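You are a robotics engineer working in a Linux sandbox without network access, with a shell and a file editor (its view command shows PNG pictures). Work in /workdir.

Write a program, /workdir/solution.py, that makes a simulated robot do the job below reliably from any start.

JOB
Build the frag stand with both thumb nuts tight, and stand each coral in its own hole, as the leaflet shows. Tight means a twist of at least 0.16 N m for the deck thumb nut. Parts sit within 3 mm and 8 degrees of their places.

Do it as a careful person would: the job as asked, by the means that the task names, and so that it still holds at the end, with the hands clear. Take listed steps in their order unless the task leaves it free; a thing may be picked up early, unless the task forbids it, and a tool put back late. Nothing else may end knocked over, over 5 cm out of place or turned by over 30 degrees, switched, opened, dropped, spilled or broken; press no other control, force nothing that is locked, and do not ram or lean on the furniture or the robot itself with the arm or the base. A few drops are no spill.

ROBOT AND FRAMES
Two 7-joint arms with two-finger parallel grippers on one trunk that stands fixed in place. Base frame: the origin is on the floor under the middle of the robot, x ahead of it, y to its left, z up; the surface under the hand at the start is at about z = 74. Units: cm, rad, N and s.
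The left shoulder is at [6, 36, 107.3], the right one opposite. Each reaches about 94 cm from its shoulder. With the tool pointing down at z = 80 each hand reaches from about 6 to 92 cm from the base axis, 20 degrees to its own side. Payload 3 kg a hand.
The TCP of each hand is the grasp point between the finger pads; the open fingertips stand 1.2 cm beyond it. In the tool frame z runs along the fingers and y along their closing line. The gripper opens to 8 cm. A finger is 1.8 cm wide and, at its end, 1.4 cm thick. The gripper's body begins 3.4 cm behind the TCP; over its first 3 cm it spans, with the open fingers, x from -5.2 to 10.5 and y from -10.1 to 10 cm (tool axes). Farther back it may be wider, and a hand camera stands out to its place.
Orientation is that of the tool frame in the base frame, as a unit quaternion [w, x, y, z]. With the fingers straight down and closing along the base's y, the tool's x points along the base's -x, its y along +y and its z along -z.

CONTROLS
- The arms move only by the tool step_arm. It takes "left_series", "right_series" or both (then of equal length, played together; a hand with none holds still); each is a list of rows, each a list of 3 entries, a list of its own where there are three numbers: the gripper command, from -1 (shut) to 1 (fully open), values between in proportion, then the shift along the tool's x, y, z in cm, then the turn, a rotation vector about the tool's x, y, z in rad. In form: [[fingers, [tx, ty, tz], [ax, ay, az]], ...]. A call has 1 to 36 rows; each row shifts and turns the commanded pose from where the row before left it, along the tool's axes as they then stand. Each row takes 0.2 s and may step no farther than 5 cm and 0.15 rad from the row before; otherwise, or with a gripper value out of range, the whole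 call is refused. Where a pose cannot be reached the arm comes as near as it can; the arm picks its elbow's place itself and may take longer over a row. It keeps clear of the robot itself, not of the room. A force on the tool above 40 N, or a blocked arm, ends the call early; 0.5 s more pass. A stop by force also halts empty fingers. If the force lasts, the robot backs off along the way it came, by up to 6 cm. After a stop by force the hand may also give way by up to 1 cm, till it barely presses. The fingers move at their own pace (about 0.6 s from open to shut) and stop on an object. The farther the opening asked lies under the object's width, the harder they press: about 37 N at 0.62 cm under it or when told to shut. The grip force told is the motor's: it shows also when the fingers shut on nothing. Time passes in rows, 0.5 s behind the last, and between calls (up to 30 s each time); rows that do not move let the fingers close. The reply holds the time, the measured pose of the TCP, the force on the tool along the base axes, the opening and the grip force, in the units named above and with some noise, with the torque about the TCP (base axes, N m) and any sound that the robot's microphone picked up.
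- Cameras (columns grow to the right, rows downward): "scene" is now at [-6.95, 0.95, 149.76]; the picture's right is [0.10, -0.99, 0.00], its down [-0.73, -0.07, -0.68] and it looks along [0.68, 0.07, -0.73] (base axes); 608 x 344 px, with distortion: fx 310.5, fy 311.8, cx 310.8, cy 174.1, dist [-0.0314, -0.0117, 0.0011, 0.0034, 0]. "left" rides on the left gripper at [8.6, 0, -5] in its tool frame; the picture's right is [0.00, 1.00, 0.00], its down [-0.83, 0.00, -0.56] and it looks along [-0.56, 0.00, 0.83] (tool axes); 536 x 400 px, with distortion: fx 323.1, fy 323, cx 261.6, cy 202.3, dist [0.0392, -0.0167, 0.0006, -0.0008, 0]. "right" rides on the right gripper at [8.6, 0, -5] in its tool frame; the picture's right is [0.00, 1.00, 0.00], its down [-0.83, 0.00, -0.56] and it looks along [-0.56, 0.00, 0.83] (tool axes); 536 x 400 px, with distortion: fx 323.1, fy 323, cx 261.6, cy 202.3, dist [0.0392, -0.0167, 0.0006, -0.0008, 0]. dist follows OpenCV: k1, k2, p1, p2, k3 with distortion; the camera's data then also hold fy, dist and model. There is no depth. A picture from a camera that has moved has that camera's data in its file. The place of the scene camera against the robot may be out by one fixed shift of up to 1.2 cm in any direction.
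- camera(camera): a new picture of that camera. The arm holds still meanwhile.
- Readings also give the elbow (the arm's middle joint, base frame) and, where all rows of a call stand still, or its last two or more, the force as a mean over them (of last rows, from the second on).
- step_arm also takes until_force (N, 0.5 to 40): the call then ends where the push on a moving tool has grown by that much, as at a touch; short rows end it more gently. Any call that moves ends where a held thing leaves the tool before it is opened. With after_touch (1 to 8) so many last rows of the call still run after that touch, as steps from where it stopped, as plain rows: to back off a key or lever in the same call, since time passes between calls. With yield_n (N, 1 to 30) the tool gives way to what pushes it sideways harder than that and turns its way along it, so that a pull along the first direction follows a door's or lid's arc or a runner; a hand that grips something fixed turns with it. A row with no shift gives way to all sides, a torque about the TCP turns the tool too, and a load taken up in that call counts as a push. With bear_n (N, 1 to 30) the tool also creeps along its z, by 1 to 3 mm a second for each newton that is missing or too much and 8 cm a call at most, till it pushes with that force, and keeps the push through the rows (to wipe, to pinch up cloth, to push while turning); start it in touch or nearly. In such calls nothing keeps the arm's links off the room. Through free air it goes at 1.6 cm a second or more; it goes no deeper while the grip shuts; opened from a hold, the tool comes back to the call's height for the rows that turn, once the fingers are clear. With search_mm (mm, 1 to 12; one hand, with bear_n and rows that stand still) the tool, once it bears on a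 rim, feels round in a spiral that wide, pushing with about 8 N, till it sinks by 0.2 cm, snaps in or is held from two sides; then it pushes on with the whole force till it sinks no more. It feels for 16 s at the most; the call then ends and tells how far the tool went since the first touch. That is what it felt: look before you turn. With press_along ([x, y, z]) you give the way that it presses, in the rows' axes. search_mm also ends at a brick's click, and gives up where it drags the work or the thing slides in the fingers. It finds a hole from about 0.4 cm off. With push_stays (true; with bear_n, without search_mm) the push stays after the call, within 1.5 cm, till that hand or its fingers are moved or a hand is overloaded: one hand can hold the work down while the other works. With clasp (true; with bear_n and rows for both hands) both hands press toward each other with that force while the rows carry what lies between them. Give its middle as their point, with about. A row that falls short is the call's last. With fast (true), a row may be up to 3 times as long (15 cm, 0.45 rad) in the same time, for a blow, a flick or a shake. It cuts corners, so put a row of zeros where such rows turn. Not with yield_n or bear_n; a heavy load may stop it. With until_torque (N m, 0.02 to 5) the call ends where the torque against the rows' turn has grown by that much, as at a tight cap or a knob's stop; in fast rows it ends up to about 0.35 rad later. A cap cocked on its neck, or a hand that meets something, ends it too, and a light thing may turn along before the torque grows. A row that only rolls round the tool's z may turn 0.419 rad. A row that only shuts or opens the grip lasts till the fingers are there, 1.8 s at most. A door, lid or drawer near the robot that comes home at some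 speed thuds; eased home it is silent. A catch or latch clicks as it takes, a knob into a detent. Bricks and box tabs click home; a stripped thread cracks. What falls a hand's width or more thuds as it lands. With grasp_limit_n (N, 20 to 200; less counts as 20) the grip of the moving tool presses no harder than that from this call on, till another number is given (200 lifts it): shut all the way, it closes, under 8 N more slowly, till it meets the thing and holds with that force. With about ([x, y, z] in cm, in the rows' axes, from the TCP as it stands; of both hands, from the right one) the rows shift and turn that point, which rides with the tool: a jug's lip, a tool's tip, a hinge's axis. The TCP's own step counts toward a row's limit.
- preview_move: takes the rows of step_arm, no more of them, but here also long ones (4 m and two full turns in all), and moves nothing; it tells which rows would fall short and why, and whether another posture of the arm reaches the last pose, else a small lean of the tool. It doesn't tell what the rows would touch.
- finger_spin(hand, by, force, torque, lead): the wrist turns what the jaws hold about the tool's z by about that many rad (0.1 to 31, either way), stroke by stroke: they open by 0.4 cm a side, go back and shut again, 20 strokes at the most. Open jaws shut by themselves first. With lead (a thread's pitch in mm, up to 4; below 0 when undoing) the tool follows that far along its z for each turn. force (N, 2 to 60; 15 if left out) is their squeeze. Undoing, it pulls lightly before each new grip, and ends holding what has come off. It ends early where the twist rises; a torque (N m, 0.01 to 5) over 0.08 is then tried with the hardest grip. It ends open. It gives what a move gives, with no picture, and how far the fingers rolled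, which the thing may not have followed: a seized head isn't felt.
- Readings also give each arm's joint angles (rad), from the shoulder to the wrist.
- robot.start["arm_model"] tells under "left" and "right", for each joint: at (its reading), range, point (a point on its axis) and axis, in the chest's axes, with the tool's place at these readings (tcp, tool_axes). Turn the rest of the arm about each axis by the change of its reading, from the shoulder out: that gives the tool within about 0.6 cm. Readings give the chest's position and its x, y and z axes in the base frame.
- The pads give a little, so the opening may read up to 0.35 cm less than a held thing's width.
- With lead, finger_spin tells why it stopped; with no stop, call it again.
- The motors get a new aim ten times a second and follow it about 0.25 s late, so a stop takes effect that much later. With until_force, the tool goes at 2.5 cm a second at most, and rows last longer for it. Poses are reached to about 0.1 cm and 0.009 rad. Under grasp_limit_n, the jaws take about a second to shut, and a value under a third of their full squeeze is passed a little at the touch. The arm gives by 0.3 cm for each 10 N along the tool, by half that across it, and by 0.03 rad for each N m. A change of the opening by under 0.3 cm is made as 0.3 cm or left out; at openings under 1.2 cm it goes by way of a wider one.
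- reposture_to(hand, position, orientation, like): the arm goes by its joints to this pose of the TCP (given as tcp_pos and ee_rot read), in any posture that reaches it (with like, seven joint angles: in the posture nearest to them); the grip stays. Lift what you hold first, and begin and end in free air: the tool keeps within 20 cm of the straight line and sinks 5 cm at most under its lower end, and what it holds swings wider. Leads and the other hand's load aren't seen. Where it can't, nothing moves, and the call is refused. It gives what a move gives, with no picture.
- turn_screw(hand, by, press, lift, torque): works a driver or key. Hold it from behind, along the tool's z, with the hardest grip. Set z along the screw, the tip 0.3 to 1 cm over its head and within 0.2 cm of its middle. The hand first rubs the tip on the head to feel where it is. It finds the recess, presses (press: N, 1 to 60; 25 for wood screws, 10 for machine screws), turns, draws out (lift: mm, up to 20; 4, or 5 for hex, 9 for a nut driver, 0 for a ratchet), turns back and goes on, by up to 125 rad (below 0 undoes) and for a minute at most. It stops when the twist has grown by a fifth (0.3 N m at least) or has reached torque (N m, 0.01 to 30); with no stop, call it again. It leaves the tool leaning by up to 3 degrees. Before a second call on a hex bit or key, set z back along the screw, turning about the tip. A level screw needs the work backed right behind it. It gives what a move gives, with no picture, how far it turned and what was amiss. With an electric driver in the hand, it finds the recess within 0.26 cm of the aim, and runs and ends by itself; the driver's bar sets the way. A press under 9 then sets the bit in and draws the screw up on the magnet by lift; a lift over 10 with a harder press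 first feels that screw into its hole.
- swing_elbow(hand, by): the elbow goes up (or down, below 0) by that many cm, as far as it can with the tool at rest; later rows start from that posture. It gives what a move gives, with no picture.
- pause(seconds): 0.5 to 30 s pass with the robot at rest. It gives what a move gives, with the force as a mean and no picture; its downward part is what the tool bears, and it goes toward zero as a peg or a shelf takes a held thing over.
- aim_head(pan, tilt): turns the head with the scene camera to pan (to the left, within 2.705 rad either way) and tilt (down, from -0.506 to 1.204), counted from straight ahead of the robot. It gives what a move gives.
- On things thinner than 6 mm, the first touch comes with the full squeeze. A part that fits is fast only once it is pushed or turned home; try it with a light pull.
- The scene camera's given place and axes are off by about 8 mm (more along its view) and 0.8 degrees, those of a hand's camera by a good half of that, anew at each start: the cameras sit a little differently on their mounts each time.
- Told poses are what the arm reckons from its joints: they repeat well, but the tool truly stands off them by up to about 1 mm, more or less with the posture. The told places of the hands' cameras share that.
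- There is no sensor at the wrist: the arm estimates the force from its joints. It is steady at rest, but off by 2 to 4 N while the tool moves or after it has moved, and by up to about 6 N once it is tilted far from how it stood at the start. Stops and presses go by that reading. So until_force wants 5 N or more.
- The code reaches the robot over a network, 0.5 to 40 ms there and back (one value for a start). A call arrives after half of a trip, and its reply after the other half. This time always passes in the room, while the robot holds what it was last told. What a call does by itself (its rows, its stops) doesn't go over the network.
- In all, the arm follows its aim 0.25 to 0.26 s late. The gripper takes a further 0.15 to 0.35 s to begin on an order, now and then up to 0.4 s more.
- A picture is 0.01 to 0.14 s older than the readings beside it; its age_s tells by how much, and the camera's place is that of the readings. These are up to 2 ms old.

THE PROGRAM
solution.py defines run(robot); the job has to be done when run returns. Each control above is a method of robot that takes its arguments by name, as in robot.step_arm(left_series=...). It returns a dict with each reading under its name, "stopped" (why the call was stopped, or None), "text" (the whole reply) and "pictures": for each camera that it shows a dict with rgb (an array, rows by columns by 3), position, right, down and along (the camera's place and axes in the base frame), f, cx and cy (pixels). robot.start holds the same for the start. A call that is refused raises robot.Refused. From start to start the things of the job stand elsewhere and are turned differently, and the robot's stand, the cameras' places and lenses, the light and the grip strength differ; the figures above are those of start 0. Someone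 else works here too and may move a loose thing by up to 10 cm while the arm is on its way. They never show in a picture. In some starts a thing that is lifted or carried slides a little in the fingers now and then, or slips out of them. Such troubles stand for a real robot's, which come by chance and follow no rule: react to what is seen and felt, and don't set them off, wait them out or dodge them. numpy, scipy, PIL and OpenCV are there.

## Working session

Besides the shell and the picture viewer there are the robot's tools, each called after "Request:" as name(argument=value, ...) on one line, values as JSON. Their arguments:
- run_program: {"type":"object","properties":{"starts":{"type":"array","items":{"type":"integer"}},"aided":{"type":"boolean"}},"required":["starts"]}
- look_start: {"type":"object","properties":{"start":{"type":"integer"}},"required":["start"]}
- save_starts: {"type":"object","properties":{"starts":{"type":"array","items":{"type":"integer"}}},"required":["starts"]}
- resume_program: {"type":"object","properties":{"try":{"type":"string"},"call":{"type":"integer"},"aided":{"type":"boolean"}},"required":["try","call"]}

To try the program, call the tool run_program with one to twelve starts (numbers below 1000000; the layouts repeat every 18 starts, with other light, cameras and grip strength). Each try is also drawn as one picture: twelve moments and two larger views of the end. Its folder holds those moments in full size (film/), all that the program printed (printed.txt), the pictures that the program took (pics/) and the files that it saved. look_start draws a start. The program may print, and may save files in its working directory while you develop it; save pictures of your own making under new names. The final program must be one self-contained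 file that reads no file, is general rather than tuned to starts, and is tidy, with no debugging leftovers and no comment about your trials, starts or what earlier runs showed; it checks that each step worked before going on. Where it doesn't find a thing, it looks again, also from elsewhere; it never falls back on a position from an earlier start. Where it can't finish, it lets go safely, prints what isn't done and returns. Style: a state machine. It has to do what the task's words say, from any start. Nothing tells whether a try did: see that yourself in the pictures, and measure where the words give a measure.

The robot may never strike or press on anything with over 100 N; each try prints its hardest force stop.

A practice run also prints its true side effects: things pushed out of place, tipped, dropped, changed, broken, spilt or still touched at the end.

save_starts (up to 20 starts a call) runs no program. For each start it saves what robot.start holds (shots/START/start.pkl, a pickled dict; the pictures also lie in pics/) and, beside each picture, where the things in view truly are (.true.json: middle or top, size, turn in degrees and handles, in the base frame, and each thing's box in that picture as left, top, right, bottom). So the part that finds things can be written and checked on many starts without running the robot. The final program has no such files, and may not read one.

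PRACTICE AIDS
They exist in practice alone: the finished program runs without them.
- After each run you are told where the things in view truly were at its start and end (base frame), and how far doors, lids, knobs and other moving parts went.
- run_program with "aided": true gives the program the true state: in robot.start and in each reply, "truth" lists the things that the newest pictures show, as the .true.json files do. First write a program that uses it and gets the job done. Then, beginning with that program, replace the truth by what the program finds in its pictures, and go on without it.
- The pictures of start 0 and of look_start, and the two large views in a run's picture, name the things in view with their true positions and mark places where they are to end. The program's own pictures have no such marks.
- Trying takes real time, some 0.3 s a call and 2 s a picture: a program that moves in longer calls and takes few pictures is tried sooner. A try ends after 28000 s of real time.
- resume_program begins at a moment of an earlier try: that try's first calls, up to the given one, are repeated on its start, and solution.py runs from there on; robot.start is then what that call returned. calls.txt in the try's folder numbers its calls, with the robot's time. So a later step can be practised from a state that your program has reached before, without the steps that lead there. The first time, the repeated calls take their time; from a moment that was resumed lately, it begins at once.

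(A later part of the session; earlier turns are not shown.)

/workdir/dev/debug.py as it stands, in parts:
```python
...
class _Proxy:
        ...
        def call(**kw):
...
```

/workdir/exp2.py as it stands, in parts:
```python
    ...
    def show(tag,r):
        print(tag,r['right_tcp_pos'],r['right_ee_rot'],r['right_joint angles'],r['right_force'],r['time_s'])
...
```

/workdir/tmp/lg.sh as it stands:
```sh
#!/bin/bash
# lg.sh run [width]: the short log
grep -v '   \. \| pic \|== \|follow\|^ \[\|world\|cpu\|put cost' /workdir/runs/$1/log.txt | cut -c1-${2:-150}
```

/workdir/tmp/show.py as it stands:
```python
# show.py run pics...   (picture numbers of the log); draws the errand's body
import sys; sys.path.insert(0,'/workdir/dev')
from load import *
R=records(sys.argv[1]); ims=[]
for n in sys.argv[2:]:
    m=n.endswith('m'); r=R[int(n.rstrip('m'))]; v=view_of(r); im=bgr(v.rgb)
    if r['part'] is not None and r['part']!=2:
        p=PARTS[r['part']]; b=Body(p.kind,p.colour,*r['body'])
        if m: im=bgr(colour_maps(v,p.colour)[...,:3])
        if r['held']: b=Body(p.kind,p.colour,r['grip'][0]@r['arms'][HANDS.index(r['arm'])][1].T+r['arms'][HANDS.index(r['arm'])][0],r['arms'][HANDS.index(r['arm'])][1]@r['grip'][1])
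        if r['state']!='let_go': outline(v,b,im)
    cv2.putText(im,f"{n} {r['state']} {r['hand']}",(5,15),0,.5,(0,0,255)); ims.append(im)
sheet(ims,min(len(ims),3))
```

```bash
cd /workdir && for s in 84 75 85 87; do echo == $s; grep '   nut \|KEYS\|== tighten' runs/024_start$s/log.txt | sed 's/the twist at the wrist rose to the torqu/TWIST/; s/stopped in row \([0-9]*\).*/STOP\1/; s/  */ /g; s/[][()]//g; s/,//g' | cut -c1-100; done
```

```text
== 84
 277.7 c183 == tighten blue nut
 280.2 c186 nut 67.3 23.8 83.2 -69.0 0 base 63.6 10.5 78.3 -92.0 None 
 288.4 c191 nut 67.3 23.8 83.1 13.0 0 base 63.6 10.5 78.3 -92.0 None 
 299.4 c196 nut 67.3 23.8 83.0 96.0 0 base 63.6 10.5 78.3 -92.0 None 
 309.1 c201 nut 67.3 23.8 83.0 -180.0 0 base 63.6 10.5 78.4 -92.0 None 
 318.0 c206 nut 67.3 23.8 82.9 -98.0 0 base 63.6 10.5 78.3 -92.0 None 
 326.5 c211 nut 67.3 23.8 82.8 -16.0 0 base 63.6 10.4 78.3 -92.0 None 
 335.0 c216 nut 67.3 23.8 82.7 67.0 0 base 63.6 10.5 78.3 -92.0 None 
 342.9 c221 nut 67.3 23.8 82.7 -180.0 0 base 63.6 10.5 78.3 -92.0 None 
 365.2 c226 nut 67.3 23.8 82.6 55.0 0 base 63.6 10.5 78.3 -92.0 2.478 TWIST
 378.2 c228 nut 67.3 23.8 82.6 52.0 0 base 63.5 10.5 78.3 -92.0 0.0 TWIST
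 397.5 c247 == tighten blue nut
 400.1 c250 nut 66.4 -3.1 83.2 -114.0 0 base 63.5 10.4 78.3 -92.0 None 
 408.5 c255 nut 66.4 -3.2 83.1 -28.0 0 base 63.5 10.4 78.3 -92.0 None 
 417.9 c260 nut 66.4 -3.2 83.0 56.0 0 base 63.6 10.4 78.3 -92.0 None 
 427.7 c265 nut 66.4 -3.2 83.0 139.0 0 base 63.5 10.4 78.3 -92.0 None 
 437.8 c270 nut 66.4 -3.2 82.9 -134.0 0 base 63.5 10.4 78.3 -92.0 None 
 448.0 c275 nut 66.5 -3.2 82.8 -52.0 0 base 63.6 10.4 78.3 -92.0 None 
 456.2 c280 nut 66.4 -3.2 82.7 32.0 0 base 63.6 10.4 78.3 -92.0 None 
 464.6 c285 nut 66.4 -3.2 82.7 149.0 0 base 63.6 10.4 78.3 -92.0 None 
 492.4 c290 nut 67.3 23.8 82.6 52.0 0 base 63.5 10.4 78.3 -92.0 2.286 TWIST
 507.3 c292 nut 66.3 -3.2 82.6 12.0 0 base 63.5 10.4 78.3 -92.0 0.506 TWIST
 541.9 c294 nut 67.3 23.8 82.6 52.0 0 base 63.5 10.4 78.3 -92.0 1.815 TWIST
 597.1 c296 nut 66.1 -3.1 82.6 5.0 0 base 63.4 10.5 78.3 -93.0 4.241 TWIST
 612.2 c298 nut 67.3 23.8 82.6 51.0 0 base 63.3 10.5 78.3 -93.0 0.646 TWIST
 626.8 c300 nut 67.3 23.8 82.6 51.0 0 base 63.3 10.5 78.3 -93.0 0.506 TWIST
 642.6 c302 nut 67.3 23.8 82.6 51.0 0 base 63.3 10.5 78.3 -93.0 0.908 TWIST
 657.7 c304 nut 65.9 -3.2 82.6 4.0 0 base 63.3 10.5 78.3 -93.0 0.628 TWIST
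 674.1 c306 nut 67.3 23.8 82.6 51.0 0 base 63.3 10.5 78.3 -93.0 0.803 TWIST
 686.6 c308 nut 67.3 23.8 82.6 51.0 0 base 63.3 10.5 78.3 -93.0 0.0 TWIST
== 75
 160.7 c117 == tighten blue nut
 163.9 c120 nut 63.2 16.5 83.2 -129.0 0 base 60.3 2.9 78.3 -88.0 None 
 173.2 c125 nut 63.2 16.5 83.1 -39.0 0 base 60.3 3.0 78.3 -88.0 None 
 182.9 c130 nut 63.2 16.5 83.0 50.0 0 base 60.3 2.9 78.3 -88.0 None 
 191.2 c135 nut 63.2 16.5 83.0 141.0 0 base 60.3 2.9 78.3 -88.0 None 
 200.0 c140 nut 63.2 16.5 82.9 -129.0 0 base 60.3 2.9 78.3 -88.0 None 
 208.1 c145 nut 63.2 16.5 82.8 -39.0 0 base 60.3 2.9 78.3 -88.0 None 
 214.4 c150 nut 63.2 16.5 82.8 -63.0 0 base 60.3 2.9 78.3 -88.0 None STOP3
 220.9 c155 nut 63.2 16.5 82.7 5.0 0 base 60.3 2.9 78.3 -88.0 None 
 229.2 c160 nut 63.2 16.5 82.7 144.0 0 base 60.3 2.9 78.3 -88.0 None 
 269.1 c165 nut 63.2 16.5 82.6 68.0 0 base 60.3 2.9 78.3 -88.0 4.276 TWIST
 306.9 c167 nut 63.1 16.6 82.6 67.0 0 base 60.3 3.0 78.3 -88.0 3.142 TWIST
 348.8 c169 nut 63.1 16.6 82.6 65.0 0 base 60.2 3.0 78.3 -88.0 6.004 
 362.6 c171 nut 63.1 16.6 82.6 65.0 0 base 60.2 3.0 78.3 -88.0 0.314 TWIST
 396.8 c173 nut 62.1 14.9 82.6 65.0 0 base 59.4 1.2 78.3 -88.0 4.643 the grip shut on nothing
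 398.8 c175 nut 62.1 14.9 82.6 65.0 0 base 59.4 1.2 78.3 -88.0 0.0 the jaws are shut and hold nothin
 400.8 c177 nut 62.1 14.9 82.6 65.0 0 base 59.4 1.2 78.3 -88.0 0.0 the jaws are shut and hold nothin
 402.9 c179 nut 62.1 14.9 82.6 65.0 0 base 59.4 1.2 78.3 -88.0 0.0 the jaws are shut and hold nothin
 404.9 c181 nut 62.1 14.9 82.6 65.0 0 base 59.4 1.2 78.3 -88.0 0.0 the jaws are shut and hold nothin
 406.9 c183 nut 62.1 14.9 82.6 65.0 0 base 59.4 1.2 78.3 -88.0 0.0 the jaws are shut and hold nothin
 409.0 c185 nut 62.1 14.9 82.6 65.0 0 base 59.4 1.2 78.3 -88.0 0.0 the jaws are shut and hold nothin
 411.0 c187 nut 62.1 14.9 82.6 65.0 0 base 59.4 1.2 78.3 -88.0 0.0 the jaws are shut and hold nothin
 413.1 c189 nut 62.1 14.9 82.6 65.0 0 base 59.4 1.2 78.3 -88.0 0.0 the jaws are shut and hold nothin
 415.1 c191 nut 62.1 14.9 82.6 65.0 0 base 59.4 1.2 78.3 -88.0 0.0 the jaws are shut and hold nothin
 467.5 c226 == tighten blue nut
 479.6 c228 nut 62.1 14.9 82.6 60.0 0 base 59.4 1.3 78.3 -88.0 0.017 TWIST
== 85
 158.2 c112 == tighten blue nut
 160.8 c115 nut 77.6 19.2 74.8 91.0 0 base 63.3 -2.7 78.3 93.0 None 
 169.4 c120 nut 77.6 19.2 74.8 91.0 0 base 63.3 -2.7 78.3 93.0 None 
 178.8 c125 nut 77.6 19.2 74.8 91.0 0 base 63.3 -2.6 78.3 93.0 None 
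 187.9 c130 nut 77.6 19.2 74.8 91.0 0 base 63.3 -2.6 78.3 93.0 None 
 195.9 c135 nut 77.6 19.2 74.8 91.0 0 base 63.3 -2.6 78.3 93.0 None 
 204.4 c140 nut 77.6 19.2 74.8 91.0 0 base 63.3 -2.7 78.3 93.0 None 
 213.7 c145 nut 77.6 19.2 74.8 91.0 0 base 63.3 -2.6 78.3 93.0 None 
 222.2 c150 nut 77.6 19.2 74.8 91.0 0 base 63.3 -2.7 78.3 93.0 None 
 229.4 c155 nut 77.6 19.2 74.8 91.0 0 base 63.3 -2.6 78.3 93.0 None 
 265.0 c160 nut 77.6 19.2 74.8 91.0 0 base 63.3 -2.7 78.3 93.0 6.004 
 277.6 c162 nut 77.6 19.2 74.8 91.0 0 base 63.3 -2.7 78.3 93.0 0.017 TWIST
 300.2 c182 == tighten blue nut
 303.2 c185 nut 59.2 10.5 83.2 -106.0 0 base 63.3 -2.8 78.3 93.0 None 
 312.7 c190 nut 59.3 10.5 83.1 -18.0 0 base 63.3 -2.8 78.3 93.0 None 
 320.9 c195 nut 59.2 10.5 83.0 74.0 0 base 63.3 -2.8 78.3 93.0 None 
 329.0 c200 nut 59.2 10.5 83.0 163.0 0 base 63.3 -2.8 78.3 93.0 None 
 338.6 c205 nut 59.2 10.5 82.9 -106.0 0 base 63.3 -2.8 78.3 93.0 None 
 346.8 c210 nut 59.2 10.5 82.8 -18.0 0 base 63.3 -2.8 78.3 94.0 None 
 355.1 c215 nut 59.2 10.5 82.7 75.0 0 base 63.3 -2.8 78.3 94.0 None 
 363.1 c220 nut 59.2 10.5 82.7 165.0 0 base 63.3 -2.8 78.3 94.0 None 
 369.7 c225 nut 59.2 10.5 82.6 99.0 0 base 63.3 -2.8 78.3 94.0 None 
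 389.7 c230 nut 59.2 10.5 82.6 51.0 0 base 63.3 -2.8 78.3 93.0 1.117 TWIST
 414.4 c232 nut 59.2 10.5 82.6 50.0 0 base 63.3 -2.8 78.3 94.0 6.004 
 455.4 c234 nut 59.1 10.5 82.6 49.0 0 base 63.3 -2.8 78.3 94.0 6.004 
 495.0 c236 nut 59.1 10.5 82.6 48.0 0 base 63.3 -2.8 78.3 94.0 3.805 TWIST
 533.6 c238 nut 59.1 10.5 82.6 47.0 0 base 63.3 -2.7 78.3 93.0 5.027 TWIST
 558.3 c240 nut 59.0 10.5 82.6 45.0 0 base 63.2 -2.8 78.3 94.0 0.768 TWIST
 570.9 c242 nut 59.0 10.5 82.6 45.0 0 base 63.2 -2.8 78.3 94.0 0.035 TWIST
== 87
 322.8 c234 == tighten blue nut
 326.1 c237 nut 70.0 3.8 83.2 97.0 0 base 66.1 -9.6 78.3 -92.0 None 
 334.8 c242 nut 69.9 3.8 83.1 172.0 0 base 66.1 -9.6 78.3 -92.0 None 
 343.6 c247 nut 69.9 3.7 83.0 -113.0 0 base 66.1 -9.6 78.3 -92.0 None 
 353.4 c252 nut 69.9 3.8 83.0 -37.0 0 base 66.1 -9.6 78.3 -92.0 None 
 362.3 c257 nut 69.9 3.8 82.9 38.0 0 base 66.1 -9.6 78.3 -92.0 None 
 371.4 c262 nut 69.9 3.7 82.8 115.0 0 base 66.0 -9.6 78.3 -92.0 None 
 380.3 c267 nut 69.9 3.7 82.7 -168.0 0 base 66.0 -9.6 78.3 -92.0 None 
 387.6 c272 nut 69.9 3.7 82.7 40.0 0 base 66.1 -9.6 78.3 -92.0 None 
 416.6 c277 nut 69.9 3.8 82.6 -139.0 0 base 66.0 -9.6 78.3 -92.0 3.334 TWIST
 428.0 c279 nut 69.8 3.8 82.6 -141.0 0 base 66.0 -9.6 78.3 -92.0 0.017 TWIST
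 498.0 c330 == tighten blue nut
 499.7 c333 nut 69.8 3.8 82.6 -141.0 0 base 66.0 -9.6 78.3 -92.0 None STOP3
 508.4 c338 nut 69.8 3.8 82.6 -141.0 0 base 66.0 -9.6 78.3 -92.0 None 
 517.3 c343 nut 69.9 3.7 82.6 -141.0 0 base 66.0 -9.6 78.3 -92.0 None 
 528.1 c348 nut 69.9 3.7 82.6 -141.0 0 base 66.0 -9.6 78.3 -92.0 None 
 537.8 c353 nut 69.9 3.8 82.6 -141.0 0 base 66.0 -9.6 78.3 -92.0 None 
 548.5 c358 nut 69.8 3.8 82.6 -141.0 0 base 66.0 -9.6 78.3 -92.0 None 
 557.3 c363 nut 69.9 3.8 82.6 -141.0 0 base 66.0 -9.6 78.3 -92.0 None 
 566.1 c368 nut 69.9 3.8 82.6 -141.0 0 base 66.0 -9.6 78.3 -92.0 None 
 595.4 c373 nut 69.8 3.8 82.6 -141.0 0 base 66.0 -9.6 78.3 -92.0 4.904 TWIST
 606.8 c375 nut 69.8 3.8 82.6 -141.0 0 base 66.0 -9.6 78.3 -92.0 0.017 TWIST
```

```bash
cd /workdir && for s in 84 75 85 87; do echo == $s; awk '/== tighten/{f=1; printf "\n"} /== let_go|TROUBLE/{f=0} f && /   \. /{match($0,/tz[-0-9.]+ w[0-9.]+/); printf "%s%s; ", substr($0,RSTART+2,RLENGTH-2), ($0~/until_torque/?"*":($0~/fing/?"F":""))}' runs/024_start$s/log.txt; echo; done; grep -n "tz\|torque" tmp/probe_run3.py | head -20
```

```text
== 84

0.12 w2.31; 0.04 w2.31*; 0.02 w3.21; 0.06 w3.21; 0.17 w2.33; 0.06 w2.31*; 0.08 w3.21; 0.03 w3.21; 0.01 w2.4; 0.09 w2.4*; 0.11 w3.19; 0.04 w3.19; 0.06 w2.38; 0.11 w2.38*; 0.06 w3.17; 0.15 w3.17; 0.17 w2.31; 0.07 w2.31*; 0.12 w3.21; 0.12 w3.21; 0.07 w2.4; 0.1 w2.4*; 0.13 w3.19; 0.03 w3.19; 0.1 w2.42; 0.14 w2.42*; 0.12 w3.21; -0.01 w3.21; 0.05 w2.35; -0.04 w2.33*; 0.06 w3.23; 0.15 w3.23; 0.0 w3.23; 0.06 w3.74F; 0.09 w3.74F; 
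0.18 w2.38; 0.16 w2.35*; 0.18 w3.17; 0.06 w3.17; 0.05 w2.33; 0.15 w2.31*; 0.12 w3.21; 0.04 w3.21; -0.05 w2.38; 0.03 w2.35*; 0.04 w3.17; 0.07 w3.17; 0.04 w2.4; 0.14 w2.42*; -0.01 w3.19; 0.13 w3.19; -0.09 w2.35; 0.11 w2.33*; 0.05 w3.23; 0.11 w3.23; -0.01 w2.4; 0.24 w2.38*; 0.19 w3.19; 0.06 w3.19; 0.07 w2.42; 0.04 w2.42*; 0.12 w3.21; 0.13 w3.21; 0.15 w2.35; 0.13 w2.33*; 0.16 w3.23; 0.04 w3.23; 0.09 w3.23; 0.08 w3.78F; 0.06 w3.76F; 0.0 w3.74F; 0.11 w3.7F; 0.1 w3.81F; 0.06 w3.78F; 0.0 w3.76F; 0.03 w3.67F; 0.11 w3.74F; 0.12 w3.74F; 
== 75

-0.12 w2.34; -0.2 w2.34*; -0.09 w3.25; -0.28 w3.25; -0.23 w2.42; -0.28 w2.42*; -0.2 w3.18; -0.33 w3.18; -0.22 w2.31; -0.24 w2.31*; -0.18 w3.22; -0.19 w3.22; -0.16 w2.42; -0.23 w2.42*; -0.16 w3.18; -0.22 w3.18; -0.18 w2.31; -0.16 w2.31*; -0.26 w3.22; -0.29 w3.22; -0.14 w2.42; -0.35 w2.42*; -0.2 w3.22; -0.22 w3.22; -0.35 w2.34; -0.01 w2.34*; 0.0 w3.22; -0.11 w3.22; -0.19 w2.42; -0.18 w2.42*; -0.08 w3.18; -0.29 w3.18; -0.16 w2.38; -0.18 w2.38*; -0.32 w3.18; -0.2 w3.18; -0.28 w3.18; -0.24 w3.74F; -0.4 w3.64F; -0.13 w3.74F; -0.27 w3.85F; -0.25 w0.0F; -0.27 w0.0F; -0.27 w0.0F; -0.26 w0.0F; -0.26 w0.0F; -0.27 w0.0F; -0.27 w0.0F; -0.26 w0.0F; -0.27 w0.0F; -0.26 w0.0F; 
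-0.28 w3.74F; 
== 85

0.06 w2.3; -0.12 w2.3*; -0.04 w3.2; -0.07 w3.2; -0.03 w2.34; -0.04 w2.34*; -0.02 w3.24; -0.09 w3.24; -0.08 w2.41; -0.04 w2.41*; -0.04 w3.2; -0.16 w3.2; -0.13 w2.3; -0.17 w2.3*; -0.1 w3.2; 0.08 w3.2; 0.09 w2.41; -0.02 w2.41*; 0.0 w3.2; -0.05 w3.2; -0.04 w2.34; -0.01 w2.34*; 0.01 w3.24; -0.07 w3.24; -0.12 w2.41; -0.04 w2.41*; -0.07 w3.2; -0.05 w3.2; -0.05 w2.34; -0.12 w2.34*; -0.12 w3.24; -0.09 w3.24; 0.0 w2.41; -0.11 w2.41*; -0.09 w3.2; -0.01 w3.2; -0.04 w3.2; -0.13 w3.74F; 0.02 w3.74F; 
-0.02 w2.3; 0.05 w2.3*; 0.03 w3.2; -0.09 w3.2; -0.11 w2.38; -0.08 w2.34*; -0.1 w3.24; -0.1 w3.24; -0.11 w2.41; -0.06 w2.38*; -0.07 w3.2; -0.05 w3.2; -0.04 w2.38; -0.06 w2.34*; -0.08 w3.17; -0.17 w3.17; -0.1 w2.41; -0.03 w2.41*; -0.04 w3.2; -0.05 w3.2; -0.1 w2.38; -0.08 w2.38*; -0.07 w3.17; -0.07 w3.17; -0.03 w2.41; -0.08 w2.38*; -0.06 w3.2; -0.01 w3.2; -0.01 w2.38; -0.08 w2.38*; -0.05 w3.17; -0.15 w3.17; -0.11 w2.38; -0.14 w2.38*; -0.12 w3.2; -0.25 w3.2; -0.25 w3.2; -0.11 w3.85F; -0.07 w3.74F; -0.06 w3.85F; -0.11 w3.74F; -0.05 w3.67F; -0.14 w3.71F; -0.1 w3.74F; 
== 87

0.14 w2.39; 0.16 w2.39*; 0.09 w3.2; 0.16 w3.2; 0.2 w2.39; 0.15 w2.37*; 0.13 w3.17; 0.09 w3.17; 0.17 w2.42; -0.01 w2.39*; 0.02 w3.2; 0.06 w3.2; 0.02 w2.42; 0.0 w2.42*; -0.01 w3.22; 0.01 w3.22; 0.12 w2.44; 0.0 w2.44*; 0.09 w3.24; 0.09 w3.24; 0.12 w2.44; 0.09 w2.44*; 0.11 w3.24; 0.12 w3.24; 0.12 w2.44; 0.08 w2.44*; 0.1 w3.22; 0.12 w3.22; 0.13 w2.39; 0.08 w2.35*; 0.12 w3.24; 0.17 w3.24; 0.13 w3.24; 0.17 w3.75F; 0.12 w3.63F; 
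-0.1 w2.35; 0.1 w2.35*; 0.1 w3.24; 0.07 w3.24; 0.02 w2.39; 0.15 w2.35*; 0.17 w3.24; 0.05 w3.24; 0.1 w2.39; 0.05 w2.35*; 0.05 w3.24; 0.09 w3.24; -0.05 w2.37; 0.04 w2.35*; 0.01 w3.15; 0.03 w3.15; 0.03 w2.37; -0.05 w2.35*; -0.03 w3.24; -0.05 w3.24; -0.01 w2.37; 0.04 w2.35*; 0.06 w3.15; 0.07 w3.15; 0.08 w2.37; 0.16 w2.35*; 0.24 w3.24; -0.02 w3.24; -0.01 w2.37; 0.17 w2.35*; 0.14 w3.24; 0.15 w3.24; 0.0 w3.24; -0.2 w3.75F; -0.02 w3.75F; 
```

```bash
cd /workdir && tmp/lg.sh 024_start75 190 | grep -v 'placed\|   nut' | awk '$1>410'
```

```text
 415.1 c191 !! TROUBLE tighten a nut does not come tight score 0.96 share [0.83, 0.83]
 443.3 c218    plan blue nut left lean 0 cost 0.0 open 4.0 at [62.16 14.82 81.8 ] tilt 0 home
 462.2 c221    sight shift 0.03 score 0.95 err [ 0.07 -0.1   0.05] tilt 0/0
 464.2 c223    sight shift 0.02 score 0.97 err [ 0.08 -0.09  0.05] tilt 0/0
 482.0 c231    plan blue nut right lean 0 cost 0.3 open 4.0 at [ 75.99 -37.02  74.  ] tilt 0 home
 488.5 c234    sight shift 0.04 score 0.96 err [ 13.92 -51.9   -7.75] tilt 0/0
 489.8 c236    sight shift 0.02 score 0.97 err [ 13.94 -51.9   -7.75] tilt 0/0
 499.2 c245 !! TROUBLE carry the right arm was stopped: stopped in row 3 (right hand): the held thing left the tool; the commanded pose is now the measured one score 0.97 share [0.7, 0.7]
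 525.8 c272    plan blue nut right lean 0 cost 1.6 open 4.0 at [ 63.26 -41.73  74.  ] tilt 0 home
 545.9 c275    sight shift 0.07 score 0.91 err [  1.2  -56.69  -7.75] tilt 0/0
 547.2 c277    sight shift 0.04 score 0.93 err [  1.24 -56.68  -7.75] tilt 0/0
 558.8 c287    load share 0.18 moved [0. 0. 0.] [0. 0.] toolerr [26.32 -5.91 -5.88] tilt 0/0
 559.9 c289    load share 0.20 moved [0. 0. 0.] [0. 0.] toolerr [26.33 -5.95 -3.19] tilt 0/0
 598.1 c316    height 0.32 -> back_off
 600.0 c319    load share 0.16 moved [0. 0. 0.] [0. 0.] toolerr [26.38 -5.96 -3.12] tilt 0/0
 626.7 c338 !! TROUBLE start_nut the right hand does not hold the blue nut as it should score 0.93 share [0.76, 0.76]
 634.4 c342    load share 0.26 moved [-0.   -0.05 -0.26] [-0.01 -0.  ] toolerr [ 6.05 18.06  2.44] tilt 0/0
 635.6 c344    load share 0.24 moved [0. 0. 0.] [0. 0.] toolerr [ 6.09 18.02  5.56] tilt 0/0
 639.7 c348    height 0.17 -> let_go
 643.6 c352    plan blue nut left lean 0 cost 2.1 open 4.0 at [74.  0. 74.] tilt 0 home
 655.1 c355 !! TROUBLE approach the blue nut is not where it was score 0.49 share [0.76, 0.76]
 684.7 c381    plan blue nut left lean 0 cost 2.9 open 4.0 at [74.1   0.15 74.  ] tilt 0 home
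 706.3 c384 !! TROUBLE approach the blue nut is not where it was score 0.5 share [0.57, 0.58]
 735.8 c410    plan blue nut right lean 0 cost 4.4 open 4.0 at [74.13  0.17 74.  ] tilt 0 home
 756.1 c413 !! TROUBLE approach the blue nut is not where it was score 0.45 share [0.51, 0.58]
 785.1 c439    plan blue nut left lean 0 cost 4.4 open 4.0 at [74.12  0.14 74.  ] tilt 0 home
 807.0 c442 !! TROUBLE approach the blue nut is not where it was score 0.48 share [0.53, 0.57]
 835.8 c468    plan blue nut right lean 0 cost 5.9 open 4.0 at [74.11  0.15 74.  ] tilt 0 home
 857.2 c471 !! TROUBLE approach the blue nut is not where it was score 0.46 share [0.5, 0.55]
 887.3 c497    plan blue nut left lean 0 cost 6.0 open 4.0 at [74.11  0.14 74.  ] tilt 0 home
 910.2 c500 !! TROUBLE approach the blue nut is not where it was score 0.5 share [0.47, 0.55]
 938.9 c526    plan blue nut right lean 0 cost 7.2 open 4.0 at [74.17  0.03 74.  ] tilt 0 home
 962.1 c529 !! TROUBLE approach the blue nut is not where it was score 0.44 share [0.38, 0.4]
 988.2 c555    plan blue branch coral right lean -10 cost 0.4 open 4.45 at [78.45 -1.19 74.  ] tilt 0 ('RACK', array([ 65.93, -24.49,  74.8 ]))
1016.2 c558    sight shift 0.07 score 0.89 err [0.08 0.11 0.  ] tilt 0/0
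1017.4 c560    sight shift 0.05 score 0.9 err [0.12 0.1  0.  ] tilt 0/0
1027.5 c568    load share 0.66 moved [ 0.03 -0.02 -0.1 ] [-0.01  0.  ] toolerr [-0.09  0.11 -0.13] tilt 1/1
1028.6 c570    load share 0.66 moved [ 0.   -0.02 -0.02] [-0.  0.] toolerr [-0.15  0.06 -0.06] tilt 0/0
1035.0 c575    height 0.08 -> let_go
1038.3 c579    plan teal dome coral left lean 10 cost 0.7 open 4.45 at [70.95  5.89 74.  ] tilt 0 ('RACK', array([58.28, 34.18, 74.8 ]))
1051.0 c582    sight shift 0.18 score 0.96 err [ 0.17 -0.19  0.  ] tilt 0/0
1052.2 c584    sight shift 0.02 score 0.96 err [ 0.19 -0.19  0.  ] tilt 0/0
1063.7 c594    load share 0.52 moved [-0.13 -0.01 -0.08] [ 0.02 -0.  ] toolerr [-0.29 -0.18 -0.06] tilt 1/0
1064.7 c596    load share 0.32 moved [-0.04 -0.02 -0.  ] [0. 0.] toolerr [-0.34 -0.22  0.01] tilt 1/1
1072.7 c601    height 0.08 -> let_go
1076.2 c605    plan green branch coral left lean 0 cost 1.1 open 4.45 at [71.32 -6.86 74.  ] tilt 0 ('RACK', array([70.11, 28.45, 74.8 ]))
1090.9 c607    sight shift 0.34 score 0.91 err [-0.19 -0.23  0.  ] tilt 0/0
1092.1 c609    sight shift 0.01 score 0.89 err [-0.2  -0.23  0.  ] tilt 0/0
1103.3 c618    load share 0.59 moved [ 0.03  0.01 -0.25] [-0.02  0.  ] toolerr [-0.14  0.19 -0.2 ] tilt 1/1
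1104.6 c620    load share 0.57 moved [ 0.03 -0.01 -0.01] [-0.01  0.  ] toolerr [-0.13  0.17 -0.2 ] tilt 0/0
1108.8 c622    height 0.17 -> let_go
1112.1 c626    plan green polyp coral right lean -10 cost 0.6 open 4.45 at [79.78 -7.66 74.  ] tilt 0 ('RACK', array([58.38, 28.12, 74.8 ]))
1131.6 c629    sight shift 0.13 score 0.89 err [0.08 0.13 0.  ] tilt 0/0
1133.6 c631    sight shift 0.02 score 0.91 err [0.1  0.14 0.  ] tilt 0/0
1146.8 c641    load share 0.57 moved [ 0.02  0.01 -0.07] [-0. -0.] toolerr [-0.06  0.03 -0.06] tilt 0/0
1147.8 c643    load share 0.58 moved [ 0.02 -0.   -0.02] [-0. -0.] toolerr [-0.07 -0.01 -0.05] tilt 0/0
1152.4 c645    height 0.10 -> let_go
1156.2 c649 !! TROUBLE choose no way to go on was found score 0.91 share [0.46, 0.47]
```

```bash
cd /workdir && grep ' c23[7-9] \| c24[0-7] \| c33[6-9] \| c34[0-9] \| c35[0-5] ' runs/024_start75/log.txt | cut -c1-150; grep ' c275 \| c277 \| c287 \| c319 ' runs/024_start75/log.txt | grep pic; cat > tmp/pc.sh <<'E'
#!/bin/bash
# pc.sh run call... : show the pictures of these calls
r=$1; shift; n=""; for c in "$@"; do k=${c%m}; n="$n $(grep " c$k  *pic" /workdir/runs/$r/log.txt | awk '{print $4}')${c#$k}"; done; python3 /workdir/tmp/show.py $r $n
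E
chmod +x tmp/pc.sh; tmp/pc.sh 024_start75 277 287 342 352 355 384
```

```text
 491.4 c237    . step r n1 p[76.0, -36.92, 77.22] f[0.1, -0.5, 0.1] tz-0.01 w3.99 q7 -0.401 el120   
 492.1 c238    . step r n1 p[76.01, -36.92, 77.22] f[0.2, -0.5, 0.1] tz0.0 w3.99 q7 -0.401 el120   
 492.8 c239    . step r n1 p[76.13, -37.0, 77.13] f[-1.0, -1.3, 1.0] tz-0.01 w3.99 q7 -0.41 el120   
 493.5 c240    . step r n1 p[76.02, -37.04, 77.21] f[0.7, -0.8, 0.4] tz-0.13 w3.99 q7 -0.396 el120   
 494.9 c241    . step r n4 p[76.04, -36.99, 75.69] f[-0.9, -0.8, 2.0] tz-0.06 w3.99 q7 -0.396 el119 {'until_force': 8.0}  
 496.0 c242    . step r n1 p[76.05, -36.99, 75.7] f[-0.9, -0.9, 2.2] tz-0.08 w2.42 q7 -0.396 el119   
 497.3 c243    . step r n4 p[76.0, -37.05, 77.71] f[-0.2, 0.2, -1.6] tz0.02 w2.42 q7 -0.393 el121 {'until_force': 12.0}  
 498.2 c244    . step r n2 p[75.98, -37.04, 82.61] f[0.6, 0.3, -1.1] tz-0.1 w2.42 q7 -0.393 el123   
 498.2 c244 == carry blue nut
 499.2 c245    . step r n9 p[72.36, -29.73, 84.75] f[-0.5, -1.0, 0.1] tz-0.06 w0.0 q7 -0.6 el127  stopped in row 3 (right hand): the held thing left t
 499.2 c245 !! TROUBLE carry the right arm was stopped: stopped in row 3 (right hand): the held thing left the tool; the commanded pose is now the mea
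 499.2 c245 == recover blue nut
 500.3 c246    . step r n1 p[72.37, -29.69, 84.73] f[-0.9, -1.2, -0.1] tz0.0 w3.01 q7 -0.599 el127   
 503.0 c247    . step r n11 p[72.33, -29.69, 89.98] f[1.1, -0.6, -1.8] tz-0.1 w3.01 q7 -0.574 el130 {'until_force': 12.0}  
 503.0 c247 == survey 
 623.9 c336    . step r n8 p[63.46, -11.61, 84.32] f[-0.4, -0.5, 0.6] tz-0.18 w2.24 q7 -1.023 el130 {'until_force': 5.0} stopped in row 6 (right hand)
 625.2 c337    . step r n4 p[63.19, -11.61, 85.0] f[-0.3, -0.9, -1.2] tz-0.15 w2.24 q7 -1.012 el130   
 626.7 c338    . step r n8 p[63.2, -11.62, 84.27] f[-0.4, -0.7, 0.8] tz-0.13 w1.71 q7 -1.011 el130 {'until_force': 5.0} stopped in row 5 (right hand):
 626.7 c338 !! TROUBLE start_nut the right hand does not hold the blue nut as it should score 0.93 share [0.76, 0.76]
 626.7 c338 == recover blue nut
 629.6 c339    . step r n12 p[63.15, -11.59, 90.03] f[0.7, -1.4, -1.5] tz-0.01 w1.68 q7 -1.004 el133 {'until_force': 12.0}  
 629.6 c339 == carry blue nut
 633.6 c340    . step r n15 p[73.94, -0.05, 80.8] f[-1.0, -0.9, 0.7] tz0.22 w1.68 q7 -2.855 el115   
 633.6 c340    put cost 1.6 open 2.58
 633.6 c340 == line_up blue nut
 634.4 c341    . step r n1 p[73.94, -0.07, 80.77] f[-0.9, -0.9, 0.4] tz0.21 w1.68 q7 -2.857 el115   
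 634.4 c342    pic 81 right
 634.4 c342    load share 0.26 moved [-0.   -0.05 -0.26] [-0.01 -0.  ] toolerr [ 6.05 18.06  2.44] tilt 0/0
 635.6 c343    . step r n3 p[73.94, -0.04, 77.67] f[0.2, -0.9, 0.2] tz-0.12 w1.68 q7 -2.855 el113   
 635.6 c344    pic 82 right
 635.6 c344    load share 0.24 moved [0. 0. 0.] [0. 0.] toolerr [ 6.09 18.02  5.56] tilt 0/0
 636.9 c345    . step r n3 p[73.93, -0.07, 76.0] f[-0.4, 0.2, 1.4] tz-0.21 w1.68 q7 -2.871 el112   
 637.6 c346    . step r n1 p[74.04, -0.05, 76.05] f[-0.8, -0.6, 1.4] tz-0.16 w1.68 q7 -2.859 el112   
 638.3 c347    . step r n1 p[73.95, -0.08, 76.04] f[0.7, -1.2, 0.3] tz-0.15 w1.68 q7 -2.862 el112   
 638.3 c347 == set_down blue nut
 639.7 c348    . step r n6 p[73.9, -0.07, 75.62] f[-0.3, -1.3, 1.0] tz-0.17 w1.68 q7 -2.862 el112 {'until_force': 5.0} stopped in row 5 (right hand): 
 639.7 c348    height 0.17 -> let_go
 639.7 c348 == let_go blue nut
 641.1 c349    . step r n1 p[73.9, -0.07, 75.62] f[-0.4, -1.3, 0.8] tz-0.17 w2.59 q7 -2.862 el112   
 642.7 c350    . step r n5 p[73.94, 0.02, 78.09] f[-0.6, -0.4, -0.9] tz-0.01 w2.59 q7 -2.859 el113 {'until_force': 10.0}  
 643.6 c351    . step r n2 p[73.92, -0.08, 82.56] f[-0.1, -0.5, -0.6] tz0.18 w2.59 q7 -2.859 el116   
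 643.6 c352    pic 83 right
 643.6 c352    placed score 0.93 err [ 11.9  -14.9   -7.75] tilt 0/0
 643.6 c352 == choose blue nut
 643.6 c352    plan blue nut left lean 0 cost 2.1 open 4.0 at [74.  0. 74.] tilt 0 home
 643.6 c352 == approach blue nut
 650.2 c353    . step r n25 p[37.84, -49.92, 108.05] f[0.4, 1.0, 0.6] tz0.11 w2.59 q7 -0.394 el138   
 655.1 c354    . step l n21 p[74.03, -0.01, 82.68] f[-0.6, 0.5, -1.3] tz-0.21 w3.99 q7 -2.316 el116   
 655.1 c355    pic 84 left
 655.1 c355 !! TROUBLE approach the blue nut is not where it was score 0.49 share [0.76, 0.76]
 655.1 c355 == recover blue nut
 545.9 c275    pic 76 right
 547.2 c277    pic 77 right
 558.8 c287    pic 78 right
 600.0 c319    pic 80 right
```

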